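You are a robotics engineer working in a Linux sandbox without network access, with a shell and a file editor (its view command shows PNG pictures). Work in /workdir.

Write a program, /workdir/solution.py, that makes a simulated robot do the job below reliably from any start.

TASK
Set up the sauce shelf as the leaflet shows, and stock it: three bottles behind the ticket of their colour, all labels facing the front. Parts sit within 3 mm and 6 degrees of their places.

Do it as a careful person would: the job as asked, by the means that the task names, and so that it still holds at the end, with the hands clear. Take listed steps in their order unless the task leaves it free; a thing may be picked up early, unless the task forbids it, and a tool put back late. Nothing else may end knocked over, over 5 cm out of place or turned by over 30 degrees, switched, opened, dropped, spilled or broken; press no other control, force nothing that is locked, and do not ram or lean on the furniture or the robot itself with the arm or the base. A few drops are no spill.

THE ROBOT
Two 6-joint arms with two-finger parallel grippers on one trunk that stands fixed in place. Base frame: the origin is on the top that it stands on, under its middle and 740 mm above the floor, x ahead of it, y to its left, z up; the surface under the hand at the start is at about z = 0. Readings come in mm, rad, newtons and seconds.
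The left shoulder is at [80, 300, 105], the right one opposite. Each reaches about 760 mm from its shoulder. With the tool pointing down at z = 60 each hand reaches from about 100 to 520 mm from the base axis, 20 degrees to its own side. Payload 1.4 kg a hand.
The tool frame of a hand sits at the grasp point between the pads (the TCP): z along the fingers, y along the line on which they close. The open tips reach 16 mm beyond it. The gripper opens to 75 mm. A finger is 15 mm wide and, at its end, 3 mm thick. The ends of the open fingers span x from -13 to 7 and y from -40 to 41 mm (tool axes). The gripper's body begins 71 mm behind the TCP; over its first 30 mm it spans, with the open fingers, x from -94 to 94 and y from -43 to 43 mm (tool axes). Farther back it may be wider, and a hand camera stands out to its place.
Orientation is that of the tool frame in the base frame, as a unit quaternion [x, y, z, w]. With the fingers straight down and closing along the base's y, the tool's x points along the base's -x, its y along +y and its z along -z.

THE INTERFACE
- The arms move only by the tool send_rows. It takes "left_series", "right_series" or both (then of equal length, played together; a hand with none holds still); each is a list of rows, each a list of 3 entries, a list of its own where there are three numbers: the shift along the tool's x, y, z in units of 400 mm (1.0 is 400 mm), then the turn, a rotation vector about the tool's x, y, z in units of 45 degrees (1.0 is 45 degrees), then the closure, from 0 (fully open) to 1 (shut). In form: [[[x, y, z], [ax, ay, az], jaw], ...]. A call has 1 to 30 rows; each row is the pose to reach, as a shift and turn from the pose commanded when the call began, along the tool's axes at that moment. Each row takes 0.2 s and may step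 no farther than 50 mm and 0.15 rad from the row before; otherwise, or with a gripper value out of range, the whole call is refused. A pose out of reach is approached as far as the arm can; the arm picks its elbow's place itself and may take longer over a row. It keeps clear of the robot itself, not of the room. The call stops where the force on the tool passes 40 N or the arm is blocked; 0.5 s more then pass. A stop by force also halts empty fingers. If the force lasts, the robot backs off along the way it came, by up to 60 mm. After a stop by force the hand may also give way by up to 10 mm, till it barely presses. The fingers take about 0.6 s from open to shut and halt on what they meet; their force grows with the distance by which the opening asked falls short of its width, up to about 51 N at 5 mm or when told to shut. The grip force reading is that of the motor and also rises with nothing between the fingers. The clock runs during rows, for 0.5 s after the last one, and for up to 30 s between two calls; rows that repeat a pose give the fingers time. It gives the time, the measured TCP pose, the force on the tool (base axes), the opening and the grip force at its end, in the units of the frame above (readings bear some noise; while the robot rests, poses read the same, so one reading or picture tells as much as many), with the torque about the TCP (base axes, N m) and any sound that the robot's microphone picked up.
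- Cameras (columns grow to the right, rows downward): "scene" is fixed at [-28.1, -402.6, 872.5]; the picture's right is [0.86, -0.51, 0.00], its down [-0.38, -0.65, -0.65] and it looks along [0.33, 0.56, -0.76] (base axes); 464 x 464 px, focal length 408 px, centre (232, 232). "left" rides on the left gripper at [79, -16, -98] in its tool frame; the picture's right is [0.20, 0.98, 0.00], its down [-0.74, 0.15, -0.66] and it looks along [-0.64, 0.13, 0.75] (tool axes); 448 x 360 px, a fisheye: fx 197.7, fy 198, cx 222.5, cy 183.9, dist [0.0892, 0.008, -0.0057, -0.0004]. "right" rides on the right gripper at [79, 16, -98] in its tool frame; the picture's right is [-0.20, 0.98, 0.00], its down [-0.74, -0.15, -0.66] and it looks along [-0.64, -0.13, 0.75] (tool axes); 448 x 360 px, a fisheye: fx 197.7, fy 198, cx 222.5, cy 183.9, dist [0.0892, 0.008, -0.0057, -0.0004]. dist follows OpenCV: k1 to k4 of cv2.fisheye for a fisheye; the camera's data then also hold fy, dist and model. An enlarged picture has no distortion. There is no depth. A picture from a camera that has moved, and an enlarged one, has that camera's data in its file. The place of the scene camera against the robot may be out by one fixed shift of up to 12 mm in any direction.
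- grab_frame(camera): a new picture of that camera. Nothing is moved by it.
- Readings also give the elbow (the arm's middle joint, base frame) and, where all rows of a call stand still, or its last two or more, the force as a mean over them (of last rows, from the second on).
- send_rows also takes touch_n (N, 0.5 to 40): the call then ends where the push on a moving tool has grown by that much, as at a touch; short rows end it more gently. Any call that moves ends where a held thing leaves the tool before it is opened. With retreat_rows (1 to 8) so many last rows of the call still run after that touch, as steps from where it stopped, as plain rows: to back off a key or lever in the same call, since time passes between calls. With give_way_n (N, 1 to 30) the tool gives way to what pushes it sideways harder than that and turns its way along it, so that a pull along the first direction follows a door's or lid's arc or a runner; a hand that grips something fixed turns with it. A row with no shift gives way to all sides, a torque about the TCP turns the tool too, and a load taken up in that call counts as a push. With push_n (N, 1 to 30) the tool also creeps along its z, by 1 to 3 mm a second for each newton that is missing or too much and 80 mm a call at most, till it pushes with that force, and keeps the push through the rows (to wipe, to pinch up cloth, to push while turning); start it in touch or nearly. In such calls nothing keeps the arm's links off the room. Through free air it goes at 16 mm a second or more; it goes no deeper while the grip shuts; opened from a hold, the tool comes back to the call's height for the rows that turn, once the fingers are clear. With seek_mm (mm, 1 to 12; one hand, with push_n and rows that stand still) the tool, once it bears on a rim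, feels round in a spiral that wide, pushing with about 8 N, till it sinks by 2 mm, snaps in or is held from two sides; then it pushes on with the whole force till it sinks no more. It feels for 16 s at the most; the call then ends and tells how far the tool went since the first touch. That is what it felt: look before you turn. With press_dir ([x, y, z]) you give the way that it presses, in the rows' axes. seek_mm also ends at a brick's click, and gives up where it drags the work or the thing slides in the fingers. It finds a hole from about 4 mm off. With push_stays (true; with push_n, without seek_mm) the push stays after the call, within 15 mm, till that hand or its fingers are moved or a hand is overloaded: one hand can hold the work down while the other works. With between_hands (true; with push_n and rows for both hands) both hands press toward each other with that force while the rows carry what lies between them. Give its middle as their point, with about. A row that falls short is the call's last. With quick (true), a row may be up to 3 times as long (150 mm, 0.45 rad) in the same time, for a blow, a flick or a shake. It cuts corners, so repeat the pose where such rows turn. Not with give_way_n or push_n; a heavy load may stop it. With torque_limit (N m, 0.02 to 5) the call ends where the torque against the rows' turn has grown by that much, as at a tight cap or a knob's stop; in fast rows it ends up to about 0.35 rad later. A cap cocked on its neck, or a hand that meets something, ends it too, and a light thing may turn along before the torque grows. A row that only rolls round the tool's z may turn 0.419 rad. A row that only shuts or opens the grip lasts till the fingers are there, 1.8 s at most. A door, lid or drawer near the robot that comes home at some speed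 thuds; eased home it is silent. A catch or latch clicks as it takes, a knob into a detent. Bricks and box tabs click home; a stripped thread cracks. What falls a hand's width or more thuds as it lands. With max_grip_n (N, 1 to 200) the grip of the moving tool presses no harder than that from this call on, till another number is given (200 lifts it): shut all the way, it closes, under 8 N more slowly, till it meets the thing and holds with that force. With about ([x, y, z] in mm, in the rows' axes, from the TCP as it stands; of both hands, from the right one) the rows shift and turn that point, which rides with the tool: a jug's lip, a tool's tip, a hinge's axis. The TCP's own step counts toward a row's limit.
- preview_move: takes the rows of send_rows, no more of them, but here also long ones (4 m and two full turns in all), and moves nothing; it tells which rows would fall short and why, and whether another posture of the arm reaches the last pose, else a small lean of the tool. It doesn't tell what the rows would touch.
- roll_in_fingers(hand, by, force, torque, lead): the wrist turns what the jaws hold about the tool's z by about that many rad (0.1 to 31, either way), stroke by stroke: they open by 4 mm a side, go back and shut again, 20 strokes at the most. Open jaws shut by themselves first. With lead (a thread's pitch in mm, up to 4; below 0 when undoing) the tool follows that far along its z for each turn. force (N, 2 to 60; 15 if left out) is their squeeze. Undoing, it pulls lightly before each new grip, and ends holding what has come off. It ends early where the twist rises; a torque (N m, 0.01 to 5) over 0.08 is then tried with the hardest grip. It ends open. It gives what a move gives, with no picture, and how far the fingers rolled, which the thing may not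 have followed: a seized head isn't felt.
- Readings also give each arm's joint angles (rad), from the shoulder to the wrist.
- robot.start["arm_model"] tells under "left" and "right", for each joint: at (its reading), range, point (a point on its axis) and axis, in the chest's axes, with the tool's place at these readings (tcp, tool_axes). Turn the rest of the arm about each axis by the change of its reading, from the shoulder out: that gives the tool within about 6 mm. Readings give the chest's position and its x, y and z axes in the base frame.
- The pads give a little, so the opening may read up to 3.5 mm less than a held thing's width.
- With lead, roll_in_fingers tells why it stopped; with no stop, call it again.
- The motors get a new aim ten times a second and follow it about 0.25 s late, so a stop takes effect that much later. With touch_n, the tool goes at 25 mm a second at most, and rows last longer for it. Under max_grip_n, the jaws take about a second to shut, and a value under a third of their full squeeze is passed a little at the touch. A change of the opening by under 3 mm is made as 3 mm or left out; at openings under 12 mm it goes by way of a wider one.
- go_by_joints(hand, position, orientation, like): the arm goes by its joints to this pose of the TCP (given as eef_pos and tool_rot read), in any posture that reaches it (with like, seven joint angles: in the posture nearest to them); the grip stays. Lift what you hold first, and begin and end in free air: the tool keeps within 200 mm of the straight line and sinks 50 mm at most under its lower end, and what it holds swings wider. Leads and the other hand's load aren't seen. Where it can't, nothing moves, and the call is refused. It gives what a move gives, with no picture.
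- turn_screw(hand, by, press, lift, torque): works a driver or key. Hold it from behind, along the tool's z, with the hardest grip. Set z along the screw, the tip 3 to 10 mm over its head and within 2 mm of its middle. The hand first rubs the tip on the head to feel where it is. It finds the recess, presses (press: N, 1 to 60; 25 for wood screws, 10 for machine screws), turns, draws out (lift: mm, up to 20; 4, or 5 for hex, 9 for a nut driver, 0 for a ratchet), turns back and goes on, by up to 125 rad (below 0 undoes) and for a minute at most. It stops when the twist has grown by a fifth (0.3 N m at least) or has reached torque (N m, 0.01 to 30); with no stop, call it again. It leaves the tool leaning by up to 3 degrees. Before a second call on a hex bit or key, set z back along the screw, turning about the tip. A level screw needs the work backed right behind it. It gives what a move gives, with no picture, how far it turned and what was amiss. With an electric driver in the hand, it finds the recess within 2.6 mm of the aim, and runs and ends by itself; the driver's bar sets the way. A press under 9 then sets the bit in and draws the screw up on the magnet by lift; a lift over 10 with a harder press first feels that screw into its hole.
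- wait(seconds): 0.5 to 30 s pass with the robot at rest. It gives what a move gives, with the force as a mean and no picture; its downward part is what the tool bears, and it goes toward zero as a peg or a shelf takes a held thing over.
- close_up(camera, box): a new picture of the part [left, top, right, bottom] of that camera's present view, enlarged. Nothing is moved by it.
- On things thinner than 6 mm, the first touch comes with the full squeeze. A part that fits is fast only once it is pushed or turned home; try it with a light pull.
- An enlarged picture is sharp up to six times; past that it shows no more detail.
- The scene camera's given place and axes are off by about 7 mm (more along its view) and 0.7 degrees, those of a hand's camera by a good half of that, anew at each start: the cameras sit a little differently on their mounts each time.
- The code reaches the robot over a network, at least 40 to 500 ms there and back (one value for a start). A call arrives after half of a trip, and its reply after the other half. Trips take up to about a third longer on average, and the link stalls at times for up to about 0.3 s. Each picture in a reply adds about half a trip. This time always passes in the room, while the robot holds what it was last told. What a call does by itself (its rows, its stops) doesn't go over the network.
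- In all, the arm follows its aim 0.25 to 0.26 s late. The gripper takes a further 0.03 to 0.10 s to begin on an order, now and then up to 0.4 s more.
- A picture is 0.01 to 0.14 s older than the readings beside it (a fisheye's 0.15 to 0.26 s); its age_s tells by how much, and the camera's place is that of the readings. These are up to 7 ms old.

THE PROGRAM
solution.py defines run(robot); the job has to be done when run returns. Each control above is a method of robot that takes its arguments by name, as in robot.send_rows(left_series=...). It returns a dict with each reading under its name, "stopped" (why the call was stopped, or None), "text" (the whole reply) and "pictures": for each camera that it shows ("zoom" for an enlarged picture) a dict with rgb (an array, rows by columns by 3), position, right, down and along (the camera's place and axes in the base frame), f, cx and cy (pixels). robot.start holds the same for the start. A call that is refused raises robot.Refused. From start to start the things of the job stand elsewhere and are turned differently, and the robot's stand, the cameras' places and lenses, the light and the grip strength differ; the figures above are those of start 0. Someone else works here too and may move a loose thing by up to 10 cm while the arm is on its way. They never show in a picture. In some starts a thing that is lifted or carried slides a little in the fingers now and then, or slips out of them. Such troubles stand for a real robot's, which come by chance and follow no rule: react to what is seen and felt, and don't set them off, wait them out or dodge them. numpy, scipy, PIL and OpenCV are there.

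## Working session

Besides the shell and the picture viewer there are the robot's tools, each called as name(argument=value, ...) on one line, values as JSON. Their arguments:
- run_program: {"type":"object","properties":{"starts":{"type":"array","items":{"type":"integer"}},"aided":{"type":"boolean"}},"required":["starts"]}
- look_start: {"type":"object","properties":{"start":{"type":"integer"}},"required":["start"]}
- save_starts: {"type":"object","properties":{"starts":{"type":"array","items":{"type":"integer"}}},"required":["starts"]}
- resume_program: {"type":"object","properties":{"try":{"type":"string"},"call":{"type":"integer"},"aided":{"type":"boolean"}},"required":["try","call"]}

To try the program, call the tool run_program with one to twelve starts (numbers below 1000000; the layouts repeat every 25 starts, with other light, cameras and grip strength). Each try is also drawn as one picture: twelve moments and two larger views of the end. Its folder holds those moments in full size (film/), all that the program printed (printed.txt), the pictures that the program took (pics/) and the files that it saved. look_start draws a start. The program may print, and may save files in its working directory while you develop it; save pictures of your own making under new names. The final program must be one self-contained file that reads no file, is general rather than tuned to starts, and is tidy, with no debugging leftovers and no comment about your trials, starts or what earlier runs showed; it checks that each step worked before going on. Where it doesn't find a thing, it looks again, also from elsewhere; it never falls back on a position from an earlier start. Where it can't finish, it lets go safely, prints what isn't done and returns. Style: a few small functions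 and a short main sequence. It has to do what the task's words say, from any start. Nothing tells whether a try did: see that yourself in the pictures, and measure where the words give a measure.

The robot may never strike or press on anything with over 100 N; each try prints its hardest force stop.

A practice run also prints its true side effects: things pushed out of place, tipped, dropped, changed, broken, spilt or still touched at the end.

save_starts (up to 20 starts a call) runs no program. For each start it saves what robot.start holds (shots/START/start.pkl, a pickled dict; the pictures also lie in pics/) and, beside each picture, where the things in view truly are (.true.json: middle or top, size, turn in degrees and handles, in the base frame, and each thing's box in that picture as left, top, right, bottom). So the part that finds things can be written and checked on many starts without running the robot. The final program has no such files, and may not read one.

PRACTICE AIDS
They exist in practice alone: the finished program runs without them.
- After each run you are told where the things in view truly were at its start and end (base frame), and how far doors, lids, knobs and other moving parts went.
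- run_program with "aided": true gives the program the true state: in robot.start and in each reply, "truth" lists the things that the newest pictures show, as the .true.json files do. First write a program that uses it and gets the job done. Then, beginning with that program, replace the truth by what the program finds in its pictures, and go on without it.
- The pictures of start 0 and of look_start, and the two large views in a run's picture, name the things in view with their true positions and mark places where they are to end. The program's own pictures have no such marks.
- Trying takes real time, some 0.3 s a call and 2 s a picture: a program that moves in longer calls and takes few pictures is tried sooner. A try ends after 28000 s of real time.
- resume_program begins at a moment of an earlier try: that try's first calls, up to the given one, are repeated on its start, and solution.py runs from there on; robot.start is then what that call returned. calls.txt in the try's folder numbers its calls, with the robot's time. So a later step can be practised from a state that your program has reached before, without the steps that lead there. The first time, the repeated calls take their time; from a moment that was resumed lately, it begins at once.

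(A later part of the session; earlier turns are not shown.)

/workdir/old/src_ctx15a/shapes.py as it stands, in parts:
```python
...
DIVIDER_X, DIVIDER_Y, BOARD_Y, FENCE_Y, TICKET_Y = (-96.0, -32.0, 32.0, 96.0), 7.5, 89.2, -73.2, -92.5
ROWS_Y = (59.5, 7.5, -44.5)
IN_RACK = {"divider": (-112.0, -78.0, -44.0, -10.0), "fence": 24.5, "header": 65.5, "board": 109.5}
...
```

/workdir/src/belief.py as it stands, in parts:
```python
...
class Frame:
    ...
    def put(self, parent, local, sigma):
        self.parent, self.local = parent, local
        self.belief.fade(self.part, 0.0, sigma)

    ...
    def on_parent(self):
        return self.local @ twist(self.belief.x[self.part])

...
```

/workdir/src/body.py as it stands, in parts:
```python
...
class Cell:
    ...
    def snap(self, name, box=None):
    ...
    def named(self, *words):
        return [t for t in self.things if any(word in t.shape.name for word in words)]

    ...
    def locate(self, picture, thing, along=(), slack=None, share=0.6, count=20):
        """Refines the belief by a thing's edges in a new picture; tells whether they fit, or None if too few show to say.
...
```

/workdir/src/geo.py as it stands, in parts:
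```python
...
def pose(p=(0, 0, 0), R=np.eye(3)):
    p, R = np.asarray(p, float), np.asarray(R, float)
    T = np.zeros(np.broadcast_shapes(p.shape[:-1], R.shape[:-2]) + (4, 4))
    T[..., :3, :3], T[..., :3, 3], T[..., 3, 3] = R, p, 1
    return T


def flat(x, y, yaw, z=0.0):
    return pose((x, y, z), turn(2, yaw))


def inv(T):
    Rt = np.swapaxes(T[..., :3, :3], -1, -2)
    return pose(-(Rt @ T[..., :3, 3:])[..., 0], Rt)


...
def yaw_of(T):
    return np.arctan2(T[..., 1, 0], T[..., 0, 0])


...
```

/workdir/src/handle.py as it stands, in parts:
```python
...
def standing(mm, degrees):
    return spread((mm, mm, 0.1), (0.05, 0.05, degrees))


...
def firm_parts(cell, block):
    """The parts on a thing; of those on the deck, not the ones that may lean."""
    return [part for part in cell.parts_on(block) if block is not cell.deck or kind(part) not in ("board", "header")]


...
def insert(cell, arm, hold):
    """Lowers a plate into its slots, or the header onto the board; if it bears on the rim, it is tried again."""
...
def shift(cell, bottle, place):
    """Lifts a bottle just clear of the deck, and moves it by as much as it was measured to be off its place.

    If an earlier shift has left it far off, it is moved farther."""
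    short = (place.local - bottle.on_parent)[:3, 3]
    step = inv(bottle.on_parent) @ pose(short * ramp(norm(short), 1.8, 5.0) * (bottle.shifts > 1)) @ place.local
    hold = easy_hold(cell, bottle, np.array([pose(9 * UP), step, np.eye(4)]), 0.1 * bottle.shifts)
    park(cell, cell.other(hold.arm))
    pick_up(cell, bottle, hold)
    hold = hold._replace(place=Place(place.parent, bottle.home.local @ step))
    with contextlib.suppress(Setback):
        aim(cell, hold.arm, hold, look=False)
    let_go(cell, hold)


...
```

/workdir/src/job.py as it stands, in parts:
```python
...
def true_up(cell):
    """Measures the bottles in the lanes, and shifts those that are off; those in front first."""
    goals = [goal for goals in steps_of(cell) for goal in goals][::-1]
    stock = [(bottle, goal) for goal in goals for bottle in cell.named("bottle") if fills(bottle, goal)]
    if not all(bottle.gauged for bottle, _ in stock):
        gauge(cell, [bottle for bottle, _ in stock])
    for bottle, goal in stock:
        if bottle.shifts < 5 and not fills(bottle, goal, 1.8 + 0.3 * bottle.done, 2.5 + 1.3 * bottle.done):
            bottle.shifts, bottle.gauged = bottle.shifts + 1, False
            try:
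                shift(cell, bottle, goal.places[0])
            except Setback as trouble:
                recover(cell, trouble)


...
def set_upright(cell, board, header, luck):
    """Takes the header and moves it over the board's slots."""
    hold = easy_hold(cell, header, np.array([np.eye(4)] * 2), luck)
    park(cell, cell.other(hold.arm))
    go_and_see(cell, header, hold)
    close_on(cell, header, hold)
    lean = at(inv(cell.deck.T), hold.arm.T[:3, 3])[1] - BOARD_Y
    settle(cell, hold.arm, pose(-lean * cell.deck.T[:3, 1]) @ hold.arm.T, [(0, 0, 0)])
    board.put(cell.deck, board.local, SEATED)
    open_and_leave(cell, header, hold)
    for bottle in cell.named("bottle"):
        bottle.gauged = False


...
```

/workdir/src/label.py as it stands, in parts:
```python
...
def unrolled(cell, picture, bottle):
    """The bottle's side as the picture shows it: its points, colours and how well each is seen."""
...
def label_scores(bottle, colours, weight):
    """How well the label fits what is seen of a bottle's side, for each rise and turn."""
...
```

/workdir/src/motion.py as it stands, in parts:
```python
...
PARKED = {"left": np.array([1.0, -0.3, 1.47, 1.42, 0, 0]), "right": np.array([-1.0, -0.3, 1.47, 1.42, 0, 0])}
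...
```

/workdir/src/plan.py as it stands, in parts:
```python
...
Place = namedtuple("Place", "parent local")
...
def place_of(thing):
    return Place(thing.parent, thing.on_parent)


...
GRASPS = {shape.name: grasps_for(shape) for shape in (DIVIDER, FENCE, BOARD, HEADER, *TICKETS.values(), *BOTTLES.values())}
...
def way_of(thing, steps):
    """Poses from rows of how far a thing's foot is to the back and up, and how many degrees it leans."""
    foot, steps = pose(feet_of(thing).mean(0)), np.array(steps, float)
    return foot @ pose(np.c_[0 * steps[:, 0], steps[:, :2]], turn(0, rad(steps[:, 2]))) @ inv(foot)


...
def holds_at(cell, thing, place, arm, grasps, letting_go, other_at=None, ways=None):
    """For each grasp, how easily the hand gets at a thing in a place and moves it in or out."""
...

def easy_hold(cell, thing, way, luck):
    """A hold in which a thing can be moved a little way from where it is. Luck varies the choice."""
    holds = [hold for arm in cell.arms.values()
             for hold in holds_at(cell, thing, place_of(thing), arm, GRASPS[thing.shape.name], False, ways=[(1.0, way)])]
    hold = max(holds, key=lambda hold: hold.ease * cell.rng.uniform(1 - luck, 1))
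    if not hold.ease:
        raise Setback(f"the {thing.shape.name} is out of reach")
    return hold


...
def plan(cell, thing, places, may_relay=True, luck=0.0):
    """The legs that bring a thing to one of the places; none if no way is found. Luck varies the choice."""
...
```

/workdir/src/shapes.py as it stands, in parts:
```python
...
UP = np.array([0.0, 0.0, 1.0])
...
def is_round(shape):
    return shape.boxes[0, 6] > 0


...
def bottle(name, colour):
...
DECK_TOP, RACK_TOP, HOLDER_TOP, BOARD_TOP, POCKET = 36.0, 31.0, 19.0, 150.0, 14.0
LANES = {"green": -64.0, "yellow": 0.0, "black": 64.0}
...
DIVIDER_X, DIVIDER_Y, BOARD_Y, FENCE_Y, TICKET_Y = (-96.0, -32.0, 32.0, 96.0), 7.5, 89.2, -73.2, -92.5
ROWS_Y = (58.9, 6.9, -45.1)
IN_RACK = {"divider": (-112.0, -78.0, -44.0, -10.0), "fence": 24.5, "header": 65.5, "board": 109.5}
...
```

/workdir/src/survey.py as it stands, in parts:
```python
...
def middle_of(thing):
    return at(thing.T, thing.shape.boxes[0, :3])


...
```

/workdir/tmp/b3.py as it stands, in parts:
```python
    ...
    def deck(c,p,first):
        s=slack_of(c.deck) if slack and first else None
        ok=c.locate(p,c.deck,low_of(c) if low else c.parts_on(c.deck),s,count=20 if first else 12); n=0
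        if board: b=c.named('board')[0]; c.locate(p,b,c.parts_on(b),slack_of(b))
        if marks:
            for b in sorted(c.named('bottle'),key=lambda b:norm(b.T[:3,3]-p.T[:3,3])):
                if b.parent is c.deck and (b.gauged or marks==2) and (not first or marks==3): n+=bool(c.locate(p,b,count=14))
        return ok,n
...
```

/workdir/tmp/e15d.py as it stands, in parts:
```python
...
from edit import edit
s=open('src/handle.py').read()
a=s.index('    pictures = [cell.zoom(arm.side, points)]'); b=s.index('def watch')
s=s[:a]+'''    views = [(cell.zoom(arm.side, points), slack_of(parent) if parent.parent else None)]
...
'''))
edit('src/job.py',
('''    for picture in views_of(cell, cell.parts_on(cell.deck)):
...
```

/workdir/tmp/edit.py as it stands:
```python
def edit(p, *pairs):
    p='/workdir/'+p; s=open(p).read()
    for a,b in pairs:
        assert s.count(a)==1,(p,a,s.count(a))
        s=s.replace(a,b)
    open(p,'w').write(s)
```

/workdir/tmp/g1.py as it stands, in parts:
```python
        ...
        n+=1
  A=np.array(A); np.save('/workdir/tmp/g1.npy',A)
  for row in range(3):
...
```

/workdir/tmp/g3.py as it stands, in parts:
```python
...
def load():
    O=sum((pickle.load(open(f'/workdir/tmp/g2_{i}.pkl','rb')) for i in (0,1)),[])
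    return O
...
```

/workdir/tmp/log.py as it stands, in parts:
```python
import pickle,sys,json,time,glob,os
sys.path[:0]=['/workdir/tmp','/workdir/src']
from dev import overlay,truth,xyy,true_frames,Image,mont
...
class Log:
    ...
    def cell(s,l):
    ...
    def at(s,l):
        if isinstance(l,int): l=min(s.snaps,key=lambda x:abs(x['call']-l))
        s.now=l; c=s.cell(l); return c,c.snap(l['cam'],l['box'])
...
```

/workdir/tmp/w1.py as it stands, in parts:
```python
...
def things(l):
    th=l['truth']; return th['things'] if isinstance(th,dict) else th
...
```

```bash
cd /workdir; cat > tmp/g10.py <<'E'
"""votes per view for hidden bottles"""
import sys; sys.path.insert(0,'/workdir/tmp')
from log import *
import pickle
A=np.load('/workdir/tmp/g1.npy'); out=[]
for r in sys.argv[2:]:
    G=Log('032_start'+r); n=0
    for i,l in enumerate(G.L):
        if l['kind']!='gauge': continue
        j=i
        while G.L[j]['kind']!='mark': j-=1
        S=[k for k in range(j,i+1) if G.L[k]['kind'] in('snap','gauge')]
        c0=G.cell(G.L[j]); ids=[k for k,t in enumerate(c0.things) if is_round(t.shape) and t.parent is c0.deck and t.done]
        for v,(a,b) in enumerate(zip(S[1::2],S[2::2])):
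            if not ids: break
            c=G.cell(G.L[b]); c1=G.cell(G.L[a]); s=G.L[a]
            for side in c.arms: c.arms[side].read=c1.arms[side].read
            c=c1; G.now=s; cell_pic=c.snap(s['cam'],s['box']); c.locate(cell_pic,c.deck,firm_parts(c,c.deck))
            for k in ids:
                t=c.things[k]; t.put(c.deck,t.on_parent,standing(2.5,.1))
                if unrolled(c,cell_pic,t)[2].sum()<1200 or not c.locate(cell_pic,t,count=14): continue
                _,col,W=unrolled(c,cell_pic,t)
                if W.sum()>1200: out.append(dict(run=int(r),n=n,v=v,k=k,name=t.shape.name,y=t.on_parent[1,3],yaw=np.degrees(yaw_of(t.on_parent)),W=W.sum(),Wt=W[:,130:230].sum(),S=label_scores(t,col,W)[4:17].max(0),cam=s['cam']))
        n+=1
pickle.dump(out,open(f'/workdir/tmp/g10_{sys.argv[1]}.pkl','wb'))
E
sed -n 1,40p tmp/log.py | cut -c1-220; (timeout 280 python tmp/g10.py 0 215 213 219 > tmp/g10a.txt 2>&1 &) ; python - <<'E'
import numpy as np,collections
A=np.load('/workdir/tmp/g1.npy'); B=collections.defaultdict(list)
for a in A: B[tuple(a[[0,2,3]])].append(a)
X=[]
for k,L in B.items():
    for a,b in zip(L,L[1:]):
        if b[10]>a[10] and b[10]==1 and a[0]!=205: X.append(np.r_[k[1],-a[4],-0.6-a[5],(b-a)[4:6],(b-a)[7:9]])
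X=np.array(X); Y=X[~np.isnan(X).any(1)]
for i,n in((0,'x'),(1,'y')):
    p=np.polyfit(Y[:,1+i],Y[:,5+i],1); print(n,len(Y),p,(Y[:,5+i]-np.polyval(p,Y[:,1+i])).std())
for row in range(3):
    Z=Y[Y[:,0]==row]; print(row,len(Z),Z[:,1:3].mean(0),(Z[:,5:7]-Z[:,1:3]).mean(0),(Z[:,5:7]-Z[:,1:3]).std(0))
E
```

```text
import pickle,sys,json,time,glob,os
sys.path[:0]=['/workdir/tmp','/workdir/src']
from dev import overlay,truth,xyy,true_frames,Image,mont
import importlib
for _m in 'survey plan handle job'.split():
    if os.path.exists(f'/workdir/src/{_m}.py'): globals().update({k:v for k,v in vars(importlib.import_module(_m)).items() if not k.startswith('__')})
SHAPES={s.name:s for s in [DECK,RACK,HOLDER,DIVIDER,FENCE,BOARD,HEADER,ANY_TICKET,*TICKETS.values(),*BOTTLES.values()]}
SHAPES['ticket holder']=HOLDER
class Log:
    def __init__(s,run):
        run=run if '/' in run else glob.glob(f'/workdir/runs/{run}')[0]; s.run=run; s.L=[]; s.number=int(run.split('start')[-1].split('_')[0])
        with open(run+'/log.pkl','rb') as f:
            try:
                while True: s.L.append(pickle.load(f))
            except (EOFError,pickle.UnpicklingError): pass
        s.start=s.L[0]['reply']; s.snaps=[l for l in s.L if l['kind']=='snap']; s.calls={l['call']:l for l in s.L if l['kind']=='call'}
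    def grab_frame(s,camera,**k): return {'pictures':{camera:s.now['data'],'zoom':s.now['data']}}
    close_up=grab_frame
    def cell(s,l):
        c=Cell(s); S=l['state']; c.belief.x,c.belief.P=S['x'].copy(),S['P'].copy(); c.bounds=dict(S['bounds'])
        for d in S['things']:
            f=Frame(Belief(),None,d['local'],np.zeros(6)); f.belief,f.shape,f.part,f.local=c.belief,SHAPES[d['name']],d['part'],d['local']; vars(f).update(d['extra']); c.things.append(f)
        for f,d in zip(c.things,S['things']): f.parent=None if d['parent'] is None else c.arms[d['parent']] if isinstance(d['parent'],str) else c.things[d['parent']]
        for k,d in S['cams'].items(): c.cameras[k].white=d['white']; c.cameras[k].local=d['local']; vars(c.cameras[k]).update(d['extra'])
        for k,d in S['arms'].items(): a=c.arms[k]; vars(a).update(d); a.held=None if d['held'] is None else c.things[d['held']]
        for a in c.arms.values(): a.grasp=a.grasp and Grasp(*a.grasp)
        for f,d in zip(c.things,S['things']): f.home=d.get('home') and Place(None if d['home'][0] is None else c.things[d['home'][0]],d['home'][1])
        for n,sh in(('deck',DECK),('rack',RACK),('holder',HOLDER)): setattr(c,n,next((t for t in c.things if t.shape is sh),None))
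        return c
    def at(s,l):
        if isinstance(l,int): l=min(s.snaps,key=lambda x:abs(x['call']-l))
        s.now=l; c=s.cell(l); return c,c.snap(l['cam'],l['box'])
    def end(s): return s.cell([l for l in s.L if 'state' in l][-1])
def show(run,calls,out='/workdir/tmp/a.png',cols=4,size=448,lines=True):
    G=Log(run); ims=[]
    for l in G.snaps:
        if calls[0]<=l['call']<=calls[1] if isinstance(calls,tuple) else l['call'] in calls:
            c,p=G.at(l); ims.append((l['call'],overlay(c,p,k=max(1,size//440),mask=False) if lines else p.rgb))
    mont(ims[:cols*4],out,cols=cols,size=size)
if __name__=='__main__':
x 55 [0.91904899 0.01815263] 0.9635218931490303
y 55 [ 1.02781858 -0.42816724] 0.9622574930164998
0 23 [0.17389209 3.56067316] [-0.18524965 -0.09246142] [0.99252366 0.73439251]
1 22 [-0.16133018  1.6273469 ] [ 0.12055186 -0.71564601] [1.0376837  1.06686604]
2 10 [ 1.06745404 -0.1807839 ] [ 0.17064323 -0.2454498 ] [0.61690099 0.95793784]
```

```bash
cd /workdir; grep -n "PLAN\|GAUGE\|LEANS" runs/032_start205/say.txt | sed -n 12,24p | cut -c1-250; cat > tmp/z9.py <<'E'
import sys; sys.path.insert(0,'/workdir/tmp')
from log import *
import plan as P
np.set_printoptions(precision=1,suppress=True,linewidth=200)
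G=Log('032_start205'); l=next(l for l in G.L if l['kind']=='gauge'); c=G.cell(l)
print('header',at(inv(c.deck.T),middle_of(c.named('header')[0])))
for b in [b for b in c.named('bottle') if b.parent is c.deck]:
    place=Place(c.deck,flat(LANES[b.shape.name.split()[0]],ROWS_Y[0],0,DECK_TOP)); step=inv(b.on_parent)@place.local
    for name,way in(('now',[pose(9*UP),step,np.eye(4)]),('low',[pose(4*UP),step,np.eye(4)]),('fwd',[pose((0,-8,9)),step,np.eye(4)]),('none',[np.eye(4)]*2)):
        H=[h for arm in c.arms.values() for h in holds_at(c,b,place_of(b),arm,GRASPS[b.shape.name],False,ways=[(1.0,np.array(way))])]
        h=max(H,key=lambda h:h.ease); print(b.shape.name,b.on_parent[:2,3],name,round(h.ease,2),h.arm.side,sum(h.ease>0 for h in H))
    for lg in(False,True):
        H=[h for arm in c.arms.values() for h in holds_at(c,b,place_of(b),arm,GRASPS[b.shape.name],lg)]
        h=max(H,key=lambda h:h.ease); print('  ways',lg,round(h.ease,2),h.arm.side,sum(h.ease>0 for h in H),h.way is not None and h.way[:,1:3,3].tolist(),h.grasp.tool[:3,2],h.outside is not None and h.outside[:3,3])
E
python tmp/z9.py; sed -n 20,58p src/plan.py
```

```text
284:[352 624s c61] PLAN green ticket [('r', (0.99), ([ 0.,  0., 27.]), 20, 3, ([-5., 62.])), ('r', (0.99), ([ 0.,  0., 27.]), 20, 3, ([-5., 62.])), ('l', (0.87), ([-7.,  0., 27.]), 0, 3, ([-5., 62.])), ('l', (0.53), ([-7.,  0., 27.]), 0, 3, ([-5., 21
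306:[377 664s c63] PLAN green ticket [('l', (0.87), ([-7.,  0., 27.]), 0, 3, ([-5., 62.])), ('l', (0.53), ([-7.,  0., 27.]), 0, 3, ([-5., 21.]))]
334:[414 747s c86] PLAN black bottle [('r', (0.98), ([  0.,   0., 114.]), 30, 38, ([  0., 140.])), ('r', (0.98), ([  0.,   0., 114.]), 30, 38, ([  0., 140.])), ('l', (0.82), ([  0.,   0., 114.]), 0, 38, ([ 0., 24.])), ('l', (0.28), ([  0.,   0., 114.
343:[429 778s c109] PLAN black bottle [('l', (0.82), ([  0.,   0., 114.]), 0, 38, ([ 0., 24.])), ('l', (0.27), ([  0.,   0., 114.]), 0, 38, ([-39.,  66.]))]
366:[456 853s c127] PLAN yellow bottle [('r', (0.95), ([  0.,   0., 114.]), 40, 38, ([  0., 140.])), ('r', (0.95), ([  0.,   0., 114.]), 40, 38, ([  0., 140.])), ('l', (0.82), ([  0.,   0., 114.]), 0, 38, ([ 0., 24.])), ('l', (0.33), ([  0.,   0., 11
375:[472 903s c140] PLAN yellow bottle [('l', (0.82), ([  0.,   0., 114.]), 0, 38, ([ 0., 24.])), ('l', (0.32), ([  0.,   0., 114.]), 0, 38, ([-39.,  66.]))]
398:[501 972s c151] PLAN green bottle [('r', (0.98), ([  0.,   0., 114.]), 30, 38, ([  0., 140.])), ('r', (0.98), ([  0.,   0., 114.]), 30, 38, ([  0., 140.])), ('l', (0.82), ([  0.,   0., 114.]), 0, 38, ([ 0., 24.])), ('l', (0.22), ([  0.,   0., 114
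407:[517 1017s c154] PLAN green bottle [('l', (0.82), ([  0.,   0., 114.]), 0, 38, ([ 0., 24.])), ('l', (0.22), ([  0.,   0., 114.]), 0, 38, ([-39.,  66.]))]
458:[568 1124s c163] GAUGE b0[ 0.7 -1.4  2.1] y0[ 1.3 -2.8  1.9] g0[ 0.7 -2.5  1.4]
488:[591 1167s c168] GAUGE b0[ 0.3 -1.7  3.1] y0[ 1.3 -2.7 -0.1] g0[ 1.  -2.5  0.4]
520:[617 1209s c174] GAUGE b0[ 0.3 -1.9  4.1] y0[ 1.3 -3.   0.9] g0[ 0.9 -2.6  0.4]
552:[643 1254s c179] GAUGE b0[ 0.4 -1.4  4.1] y0[ 1.4 -2.5  0.9] g0[ 0.8 -2.4  0.4]
584:[670 1303s c184] GAUGE b0[ 0.4 -1.5  1.1] y0[ 1.1 -2.9  1.9] g0[ 0.6 -2.7  1.4]
header [  0.7  88.8 197. ]
green bottle [-63.3  56.4] now 0.0 left 0
green bottle [-63.3  56.4] low 0.0 left 0
green bottle [-63.3  56.4] fwd 0.0 left 0
green bottle [-63.3  56.4] none 0.0 left 0
  ways False 0.2 left 3 [[-39.0, 66.0], [-24.0, 55.0], [-24.0, 10.0], [-4.0, 9.0], [0.0, 0.0]] [ 0.  0. -1.] [  0.   0. 144.]
  ways True 0.2 left 3 [[-39.0, 66.0], [-24.0, 55.0], [-24.0, 10.0], [-4.0, 9.0], [0.0, 0.0]] [ 0.  0. -1.] [  0.   0. 144.]
yellow bottle [ 1.3 56.1] now 0.0 left 0
yellow bottle [ 1.3 56.1] low 0.0 left 0
yellow bottle [ 1.3 56.1] fwd 0.0 left 0
yellow bottle [ 1.3 56.1] none 0.0 left 0
  ways False 0.32 left 3 [[-39.0, 66.0], [-24.0, 55.0], [-24.0, 10.0], [-4.0, 9.0], [0.0, 0.0]] [ 0.  0. -1.] [  0.   0. 144.]
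  ways True 0.34 left 3 [[-39.0, 66.0], [-24.0, 55.0], [-24.0, 10.0], [-4.0, 9.0], [0.0, 0.0]] [ 0.  0. -1.] [  0.   0. 144.]
black bottle [64.7 57.5] now 0.0 left 0
black bottle [64.7 57.5] low 0.0 left 0
black bottle [64.7 57.5] fwd 0.0 left 0
black bottle [64.7 57.5] none 0.0 left 0
  ways False 0.33 left 3 [[-39.0, 66.0], [-24.0, 55.0], [-24.0, 10.0], [-4.0, 9.0], [0.0, 0.0]] [ 0.  0. -1.] [  0.   0. 144.]
  ways True 0.33 left 3 [[-39.0, 66.0], [-24.0, 55.0], [-24.0, 10.0], [-4.0, 9.0], [0.0, 0.0]] [ 0.  0. -1.] [  0.   0. 144.]
def feet_of(thing):
    """The points with which a thing first meets its place."""
    boxes = thing.shape.boxes
    boxes = boxes[boxes[:, 2] - boxes[:, 5] < (boxes[:, 2] - boxes[:, 5]).min() + 1]
    return np.vstack([boxes[:, :3] + boxes[:, 3:6] * (side, 0, -1) for side in (-1, 1)])


def depth_at(thing, place):
    """How deep a thing sits in what it stands on."""
    if kind(thing) == "header" and place.parent:
        return POCKET if place.parent.shape is BOARD else RACK_TOP - place.local[2, 3]
    return -feet_of(thing)[0, 2]


def place_of(thing):
    return Place(thing.parent, thing.on_parent)


def pose_of(place):
    return place.parent.T @ place.local if place.parent else place.local


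def trial_grasps(shape):
    """Rows of x, z, heading, lean, width and merit."""
    if is_round(shape):
        return [(0, 114, heading, lean, 2 * CAP_RADIUS, 1 - abs(lean - 25) / 300)
                for heading in range(0, 360, 10) for lean in (-30, -20, -10, 0, 10, 20, 30, 35, 40, 45, 50, 60)]
    half, thick, top = shape.boxes[0, 3:6] * [1, 2, 2]
    depths = {"header": (1, 6, 14, 26), "board": (6, 26, 51, 81, 106, 121)}.get(shape.name, (7,))
    by_faces = [(x * half, top - depth, heading, lean, thick, 1 - 0.3 * abs(x) - abs(lean - 15) / 400)
                for x in (-0.88, -0.6, -0.3, 0, 0.3, 0.6, 0.88) if abs(x) * half < half - 10
                for depth in depths for heading in (0, 180) for lean in range(-60, 101, 10)]
    by_edges = [(0, top - depth, heading, lean, 2 * half, 0.4 + depth / 100)
                for depth in (0, 6) for heading in (-90, 90) for lean in (-10, 0, 10, 20)]
    return by_faces + by_edges * ("ticket" in shape.name)


def exit_along(shape, tool, direction):
    """Where the open hand is clear of a thing after moving that way, if it is not in its own way."""
```

```bash
cd /workdir; cat > tmp/e1.py <<'E'
import sys; sys.path.insert(0,'tmp')
from edit import edit
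edit('src/shapes.py',('ROWS_Y = (58.9, 6.9, -45.1)','ROWS_Y = (59.5, 7.5, -44.5)'))
edit('src/plan.py',('def easy_hold(cell, thing, way, luck):','def easy_hold(cell, thing, ways, luck):'),('ways=[(1.0, way)])]','ways=ways)]'))
edit('src/handle.py',('''    hold = easy_hold(cell, bottle, np.array([pose(9 * UP), step, np.eye(4)]), 0.1 * bottle.shifts)
''','''    ways = [(merit, np.array([*way_of(bottle, [top, (0, 9, 0)]), step, np.eye(4)]))
            for merit, top in ((1.0, (0, 10, 0)), (0.5, (-39, 66, 12)), (0.5, (-39, 66, -12)))]
    hold = easy_hold(cell, bottle, ways, 0.1 * bottle.shifts)
'''))
edit('src/job.py',('easy_hold(cell, header, np.array([np.eye(4)] * 2), luck)','easy_hold(cell, header, [(1.0, np.array([np.eye(4)] * 2))], luck)'),('1.8 + 0.3 * bottle.done','1.8 + 0.2 * bottle.done'))
E
sleep 45; cat tmp/g10a.txt; ls tmp/g10_0.pkl && python tmp/e1.py; cat > tmp/z9.py <<'E'
import sys; sys.path.insert(0,'/workdir/tmp')
from log import *
np.set_printoptions(precision=1,suppress=True,linewidth=200)
G=Log('032_start205'); Ls=[l for l in G.L if l['kind']=='gauge']
for l in (Ls[0],Ls[6],Ls[-1]):
  c=G.cell(l)
  for a in c.arms.values(): a.read=PARKED[a.side]
  for b in [b for b in c.named('bottle') if b.parent is c.deck and b.on_parent[1,3]>40]:
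    place=Place(c.deck,flat(LANES[b.shape.name.split()[0]],ROWS_Y[0],0,DECK_TOP)); step=inv(b.on_parent)@place.local; o=[]
    for top in((0,10,0),(-39,66,12),(-39,66,-12),(0,10,12),(0,10,-12),(-24,10,12)):
        H=[h for arm in c.arms.values() for h in holds_at(c,b,place_of(b),arm,GRASPS[b.shape.name],False,ways=[(1.0,np.array([*way_of(b,[top,(0,9,0)]),step,np.eye(4)]))])]
        h=max(H,key=lambda h:h.ease); o.append((round(float(h.ease),2),int(sum(h.ease>0 for h in H))))
    print(b.shape.name,o)
E
python tmp/z9.py
```

```text
green bottle [(0.0, 0), (0.0, 0), (0.25, 3), (0.0, 0), (0.0, 0), (0.0, 0)]
yellow bottle [(0.0, 0), (0.0, 0), (0.4, 3), (0.0, 0), (0.0, 0), (0.0, 0)]
black bottle [(0.0, 0), (0.0, 0), (0.41, 3), (0.0, 0), (0.0, 0), (0.0, 0)]
green bottle [(0.0, 0), (0.0, 0), (0.22, 3), (0.0, 0), (0.0, 0), (0.0, 0)]
yellow bottle [(0.0, 0), (0.0, 0), (0.39, 3), (0.0, 0), (0.0, 0), (0.0, 0)]
black bottle [(0.0, 0), (0.0, 0), (0.37, 3), (0.0, 0), (0.0, 0), (0.0, 0)]
green bottle [(0.0, 0), (0.0, 0), (0.23, 3), (0.0, 0), (0.0, 0), (0.0, 0)]
yellow bottle [(0.0, 0), (0.0, 0), (0.45, 1), (0.0, 0), (0.0, 0), (0.0, 0)]
black bottle [(0.0, 0), (0.0, 0), (0.37, 3), (0.0, 0), (0.0, 0), (0.0, 0)]
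ls: cannot access 'tmp/g10_0.pkl': No such file or directory
```

```bash
cd /workdir; sed -i 's/(0.5, (-39, 66, 12)), (0.5, (-39, 66, -12))/(0.3, (-39, 66, 12)), (0.3, (-39, 66, -12))/' tmp/e1.py; python tmp/e1.py; (timeout 280 python tmp/g10.py 1 222 226 208 > tmp/g10b.txt 2>&1 &); grep "GAUGE" runs/032_start215/say.txt | sed -e 's/\[ */[/g' -e 's/  */ /g' | cut -c1-260; grep "GAUGE" runs/032_start222/say.txt | sed -e 's/\[ */[/g' -e 's/  */ /g' | cut -c1-260;  sed -n '/^\[13[4-9][0-9] /p' runs/032_start215/say.txt | grep -v "locate" | cut -c1-200 | head -50
```

```text
[588 1130s c140] GAUGE b0[-0.1 -3.6 -3.3] y0[-1.7 -1. 0.1] g0[-1.2 -1.5 -4.5]
[659 1261s c151] GAUGE b0[-0.7 -1.6 2. ] y0[-1.5 0.7 -2. ] g0[0.6 0.2 -0.2]
[777 1519s c192] GAUGE b1[3.1 4. 1.4] y1[0.9 -1.4 -4.4] g1[1.8 -1.6 0.8] b0[-1.3 1.6 2. ] y0[-0.7 1.3 -2. ] g0[0.5 0.5 -1.2]
[844 1659s c205] GAUGE b1[1.2 -0.4 -1.9] y1[1.2 0.4 0.4] g1[1.4 -1.4 0.7] b0[-0.3 1.8 2. ] y0[-1.1 0.9 -2. ] g0[0.6 0.6 -1.2]
[876 1727s c214] GAUGE b1[0.4 0.2 0.1] y1[1.1 0.4 -0.5] g1[0.1 -0.7 0. ] b0[-0.3 1.9 2. ] y0[-1.2 1. -2. ] g0[0.5 0.6 -1.2]
[1031 2064s c255] GAUGE b2[-2.6 -1.3 -0.9] y2[-3. 1.3 0.5] g2[-0.7 -0.8 -4.2] b1[0.3 0.1 -3.9] y1[1.7 1.3 -0.5] g1[0.4 -0.2 0. ] b0[-1.1 2.3 -1. ] y0[-1.3 0.9 -2. ] g0[0.7 1. -2.2]
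[1132 2256s c274] GAUGE b2[0.2 -0.8 -0. ] y2[-0.6 -0.9 0.7] g2[1.4 -1. 3.1] b1[1. 0.1 36.7] y1[-0.1 0.7 -0. ] g1[0.2 -0.3 -1. ] b0[0.3 -1.2 0. ] y0[-1.6 1. -2. ] g0[0.5 1.2 -2.2]
[1197 2390s c290] GAUGE b2[-0.7 -0.6 -0.9] y2[-0.7 -1. 0.7] g2[0.5 -0.9 -0.3] b1[0.5 0.4 36.5] y1[-0.4 1.9 -0. ] g1[0.2 -0.1 0. ] b0[0.7 -1. 0. ] y0[-1.8 1.9 -2. ] g0[0.8 1.6 -1.2]
[1256 2518s c306] GAUGE b2[-0.1 -0.7 -0.9] y2[-0.1 -0.8 0.4] g2[0.8 -0.9 -0.3] b1[1. 0.2 36.5] y1[-0.4 1.3 -0. ] g1[0.4 0.3 -1. ] b0[0.8 -1.3 0. ] y0[-0.3 0.1 0.1] g0[0.8 1.4 -1.2]
[1305 2628s c324] GAUGE b2[-0.7 -1. 0.3] y2[-0.6 -0.8 0.5] g2[0.6 -1.2 -1.3] b1[0.3 0.1 36.5] y1[-0.3 1. -0. ] g1[0.4 -0.1 -1. ] b0[1.1 -0.9 0. ] y0[-0.9 0.4 0.1] g0[0.4 1.7 -1.2]
[1353 2733s c338] GAUGE b2[-0.7 -1. 0.3] y2[-0.8 -0.7 0.6] g2[0.5 -0.9 -1.3] b1[0.6 0.1 36.3] y1[-0.3 0.9 -0. ] g1[0. -0.3 0. ] b0[0.7 -1.6 0. ] y0[-0.3 -0.1 0.1] g0[0.7 1.1 -1.2]
[1435 2924s c388] GAUGE b2[-3.4 -2.2 0.4] y2[-0.8 -0.8 0.6] g2[0.3 -0.9 -0.3] b1[0.9 0.4 0.3] y1[-0.3 1. -0. ] g1[-0.1 -0.1 0. ] b0[1.1 0.6 0. ] y0[-0.2 0.4 0.1] g0[0.3 1.3 -0.2]
[1467 2996s c398] GAUGE b2[0.1 0.4 0.1] y2[-0.6 -0.9 0.6] g2[0.7 -0.9 -0.3] b1[0.3 0.4 -0.7] y1[-0. 0.8 -0. ] g1[0.2 -0.3 -1. ] b0[1. 0.9 0. ] y0[-0.1 0.1 0.1] g0[0.7 1.3 -1.2]
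[1337 3294s c165] GAUGE b0[-0.9 -2. 2.2] y0[1.2 -3.5 -1.6] g0[-0.8 -2. 1. ]
[1403 3437s c175] GAUGE b0[-1.6 0.2 -0.1] y0[-0. -0.3 -1. ] g0[-0.8 -2.3 -0. ]
[1439 3524s c183] GAUGE b0[-1.3 0.3 1.9] y0[1.5 0.8 -1. ] g0[-1.2 -0.1 1.2]
[1564 3854s c228] GAUGE b1[1.1 -3.3 3.2] y1[-0.4 -2.6 -2.3] g1[-2.3 -0.9 -1.6] b0[-0.5 0.3 1.9] y0[-0.2 0.7 -1. ] g0[-0.9 1.4 1.2]
[1616 3976s c237] GAUGE b1[-0.5 0.7 -1.8] y1[-0.1 -0.2 1.8] g1[0.1 0.6 0.5] b0[-1.8 0.8 1.9] y0[-0.5 0.2 -1. ] g0[-0.6 0.6 1.2]
[1764 4351s c283] GAUGE b2[-5.8 2.8 -1.9] y2[-0.3 -1.1 0.5] g2[-0.9 -1.2 -0.6] b1[-0.2 0.4 -1.8] y1[-0.1 -0.4 1.8] g1[0.4 0.7 0.5] b0[-0.2 0.4 1.9] y0[1.1 0.8 -1. ] g0[-0.3 1.5 0.2]
[1804 4454s c296] GAUGE b2[0.3 1. 5.6] y2[-0.4 -0.9 -0. ] g2[-0.9 -0.8 -0.6] b1[-0. 1. -1.8] y1[-0.1 0.1 1.8] g1[0.3 0.7 0.5] b0[-0.4 0.7 1.9] y0[-0.2 0.7 -1. ] g0[-0.4 1.1 0.2]
[1845 4570s c311] GAUGE b2[-0.9 -0.8 1.5] y2[-0.4 -1.1 -0. ] g2[-1.6 -1.4 -0.6] b1[0.1 0.9 -1.8] y1[-0.4 0.2 1.8] g1[-0.5 0.7 1.5] b0[-0.3 0.1 1.9] y0[-1. 0.2 -1. ] g0[-0.9 0.5 0.2]
[1888 4683s c324] GAUGE b2[-0.4 -0.8 -0.5] y2[-0.5 -1.2 -0.2] g2[0.3 1.1 -0.8] b1[-0.7 0.8 -1.8] y1[-0.2 -0.1 1.8] g1[0.3 0.8 1.5] b0[-1. 1. -4.1] y0[0.3 1.4 -1. ] g0[-0.4 1.5 0.2]
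[1930 4796s c334] GAUGE b2[-0.2 -0.9 0.5] y2[-0.9 -1.6 -0.2] g2[0.1 1. -0.8] b1[-0.4 0.7 -1.8] y1[-0.4 -0.1 1.8] g1[0.4 0.8 -0.5] b0[1.1 -1.5 0.4] y0[-0.6 1.1 -1. ] g0[-0.3 1.4 0.2]
[1967 4892s c343] GAUGE b2[-2.5 -1.4 -0.5] y2[-0.5 -1.1 -2.4] g2[-0.3 1. -0.8] b1[-3.8 -0.4 -1.8] y1[1.1 0.3 1.8] g1[0.2 0.7 0.5] b0[-1.5 -2.3 0.4] y0[-0.6 1.4 -1. ] g0[-0.5 1.5 0.2]
[2034 5055s c355] GAUGE b2[2.4 1.4 -0.4] y2[0.6 -0.5 -2.4] g2[0. 1.1 -0.8] b1[3.2 1.8 1.1] y1[0.1 0.2 1.8] g1[0.2 1.1 0.5] b0[-0.4 1.7 -0.1] y0[0.5 1.5 -1. ] g0[0.1 1.2 -2.8]
[2090 5191s c366] GAUGE b2[1.3 0.8 -3.1] y2[0.4 -0.3 -2.2] g2[-0.1 1.2 -0.8] b1[-1.2 -1.1 0.1] y1[0.4 1.1 1.8] g1[-0.1 0.8 0.5] b0[-1.8 1.9 -0.1] y0[-0.2 1.5 -1. ] g0[0.2 1.8 -2.8]
[2145 5334s c379] GAUGE b2[0.5 -1.2 -0.1] y2[0.4 -0.4 -2.2] g2[0.3 1.3 0.2] b1[-1.5 -1.1 0.1] y1[-0.2 -0. 1.8] g1[0.3 1.1 0.5] b0[-0. -0.9 0. ] y0[-0.7 0.6 -1. ] g0[0.1 1.2 -2.8]
[2192 5459s c392] GAUGE b2[0.6 -1.3 3.2] y2[-0.5 1.3 0.6] g2[0.2 1.2 -0.8] b1[-1.3 -1.9 0.1] y1[0.4 0.9 1.8] g1[0.3 0.7 1.5] b0[-0.7 -1. 0. ] y0[0.1 0.2 -1. ] g0[-0.2 0.9 -0.8]
[2234 5572s c405] GAUGE b2[0.5 -1.1 3.2] y2[-0.8 0.9 0.4] g2[0.2 1.4 -0.8] b1[0.9 2.1 0.9] y1[-0.2 0.5 1.8] g1[0.4 0.9 0.5] b0[0.1 -0.3 0. ] y0[0.8 0.7 -1. ] g0[-0.1 1.2 0.2]
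[2280 5697s c420] GAUGE b2[-0. -1.6 3.2] y2[-1. 1.3 0.3] g2[-0.2 1.4 -0.8] b1[0.4 -0.3 0.2] y1[-0.3 0.8 1.8] g1[0.5 1. 0.5] b0[-0.1 0.1 0. ] y0[-1.2 0.4 -1. ] g0[-0.9 1.4 2.2]
[1353 2733s c338] GAUGE b2[-0.7 -1.   0.3] y2[-0.8 -0.7  0.6] g2[ 0.5 -0.9 -1.3] b1[ 0.6  0.1 36.3] y1[-0.3  0.9 -0. ] g1[ 0.  -0.3  0. ] b0[ 0.7 -1.6  0. ] y0[-0.3 -0.1  0.1] g0[ 0.7  1.1 -1.2]
[1356 2739s c339] CHECK yellow bottle [ 0.5 -0.3 -0.   0.   0.  -0.1]
[1360 2746s c340] CHECK black bottle [ 0.3  0.1 -0.   0.  -0.   0.1]
[1360 2746s c340] MARK
[1377 2785s c343] REVIEW divider [ 95.9   7.5  35.8  -0.3   0.2 -90.2]
[1377 2785s c343] REVIEW divider [ 31.9   7.5  36.    0.   -0.  -89.9]
[1377 2785s c343] REVIEW divider [-32.    7.5  36.    0.    0.  -90. ]
[1377 2785s c343] REVIEW divider [-96.2   7.9  36.5   0.    0.2 -90. ]
[1377 2785s c343] REVIEW fence [   0.1  -73.5   36.5   -0.2   -0.8 -180. ]
[1377 2785s c343] REVIEW board [  -0.2   89.2   36.3   -0.1   -0.1 -180. ]
[1377 2785s c343] REVIEW header [  0.9  -0.2 136.2   0.1  -0.  179.9]
[1377 2785s c343] REVIEW green ticket [-64.  -92.6  36.    0.   -0.1   0.1]
[1377 2785s c343] REVIEW black ticket [ 64.1 -92.8  35.6   0.1   0.    0.1]
[1377 2785s c343] REVIEW yellow ticket [ -0.6 -92.5  36.3   0.4  -0.2  -0. ]
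[1377 2785s c343] REVIEW green bottle [-63.3  60.   36.    0.    0.   -1.2]
[1377 2785s c343] REVIEW green bottle [-64.    6.6  36.    0.    0.    0. ]
[1377 2785s c343] REVIEW green bottle [-63.5 -46.   36.    0.    0.   -1.3]
[1377 2785s c343] REVIEW yellow bottle [-0.3  7.8 36.   0.   0.  -0. ]
[1377 2785s c343] REVIEW yellow bottle [-0.3 58.8 36.   0.   0.   0.1]
[1377 2785s c343] REVIEW yellow bottle [ -0.4 -46.2  36.    0.    0.    0.6]
[1377 2785s c343] REVIEW black bottle [ 63.7 -46.1  36.    0.   -0.    0.4]
[1377 2785s c343] REVIEW black bottle [64.7 57.3 36.   0.   0.   0. ]
[1377 2785s c343] REVIEW black bottle [64.6  7.  36.   0.   0.  36.3]
[1377 2785s c345] MARK
[1380 2790s c346] LEANS False [ -1.   88.7 197.4]
[1380 2790s c346] STRAIGHT [ -1.   88.7 197.4]
[1384 2799s c348] CHECK black bottle [ 0.1 -1.   0.   0.   0.   0.1]
[1384 2799s c348] MARK
[1384 2799s c367] SETBACK no way was found to bring the black bottle to its place
[1391 2828s c368] CHECK black bottle [-0.2 -0.7  0.   0.   0.   0.5]
[1391 2828s c368] MARK
[1391 2828s c377] PLAN black bottle [('l', (0.15), ([  0.,   0., 114.]), 30, 38, ([-14.,  66.])), ('l', (0.5), ([  0.,   0., 114.]), 30, 38, ([-14.,  66.]))]
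```

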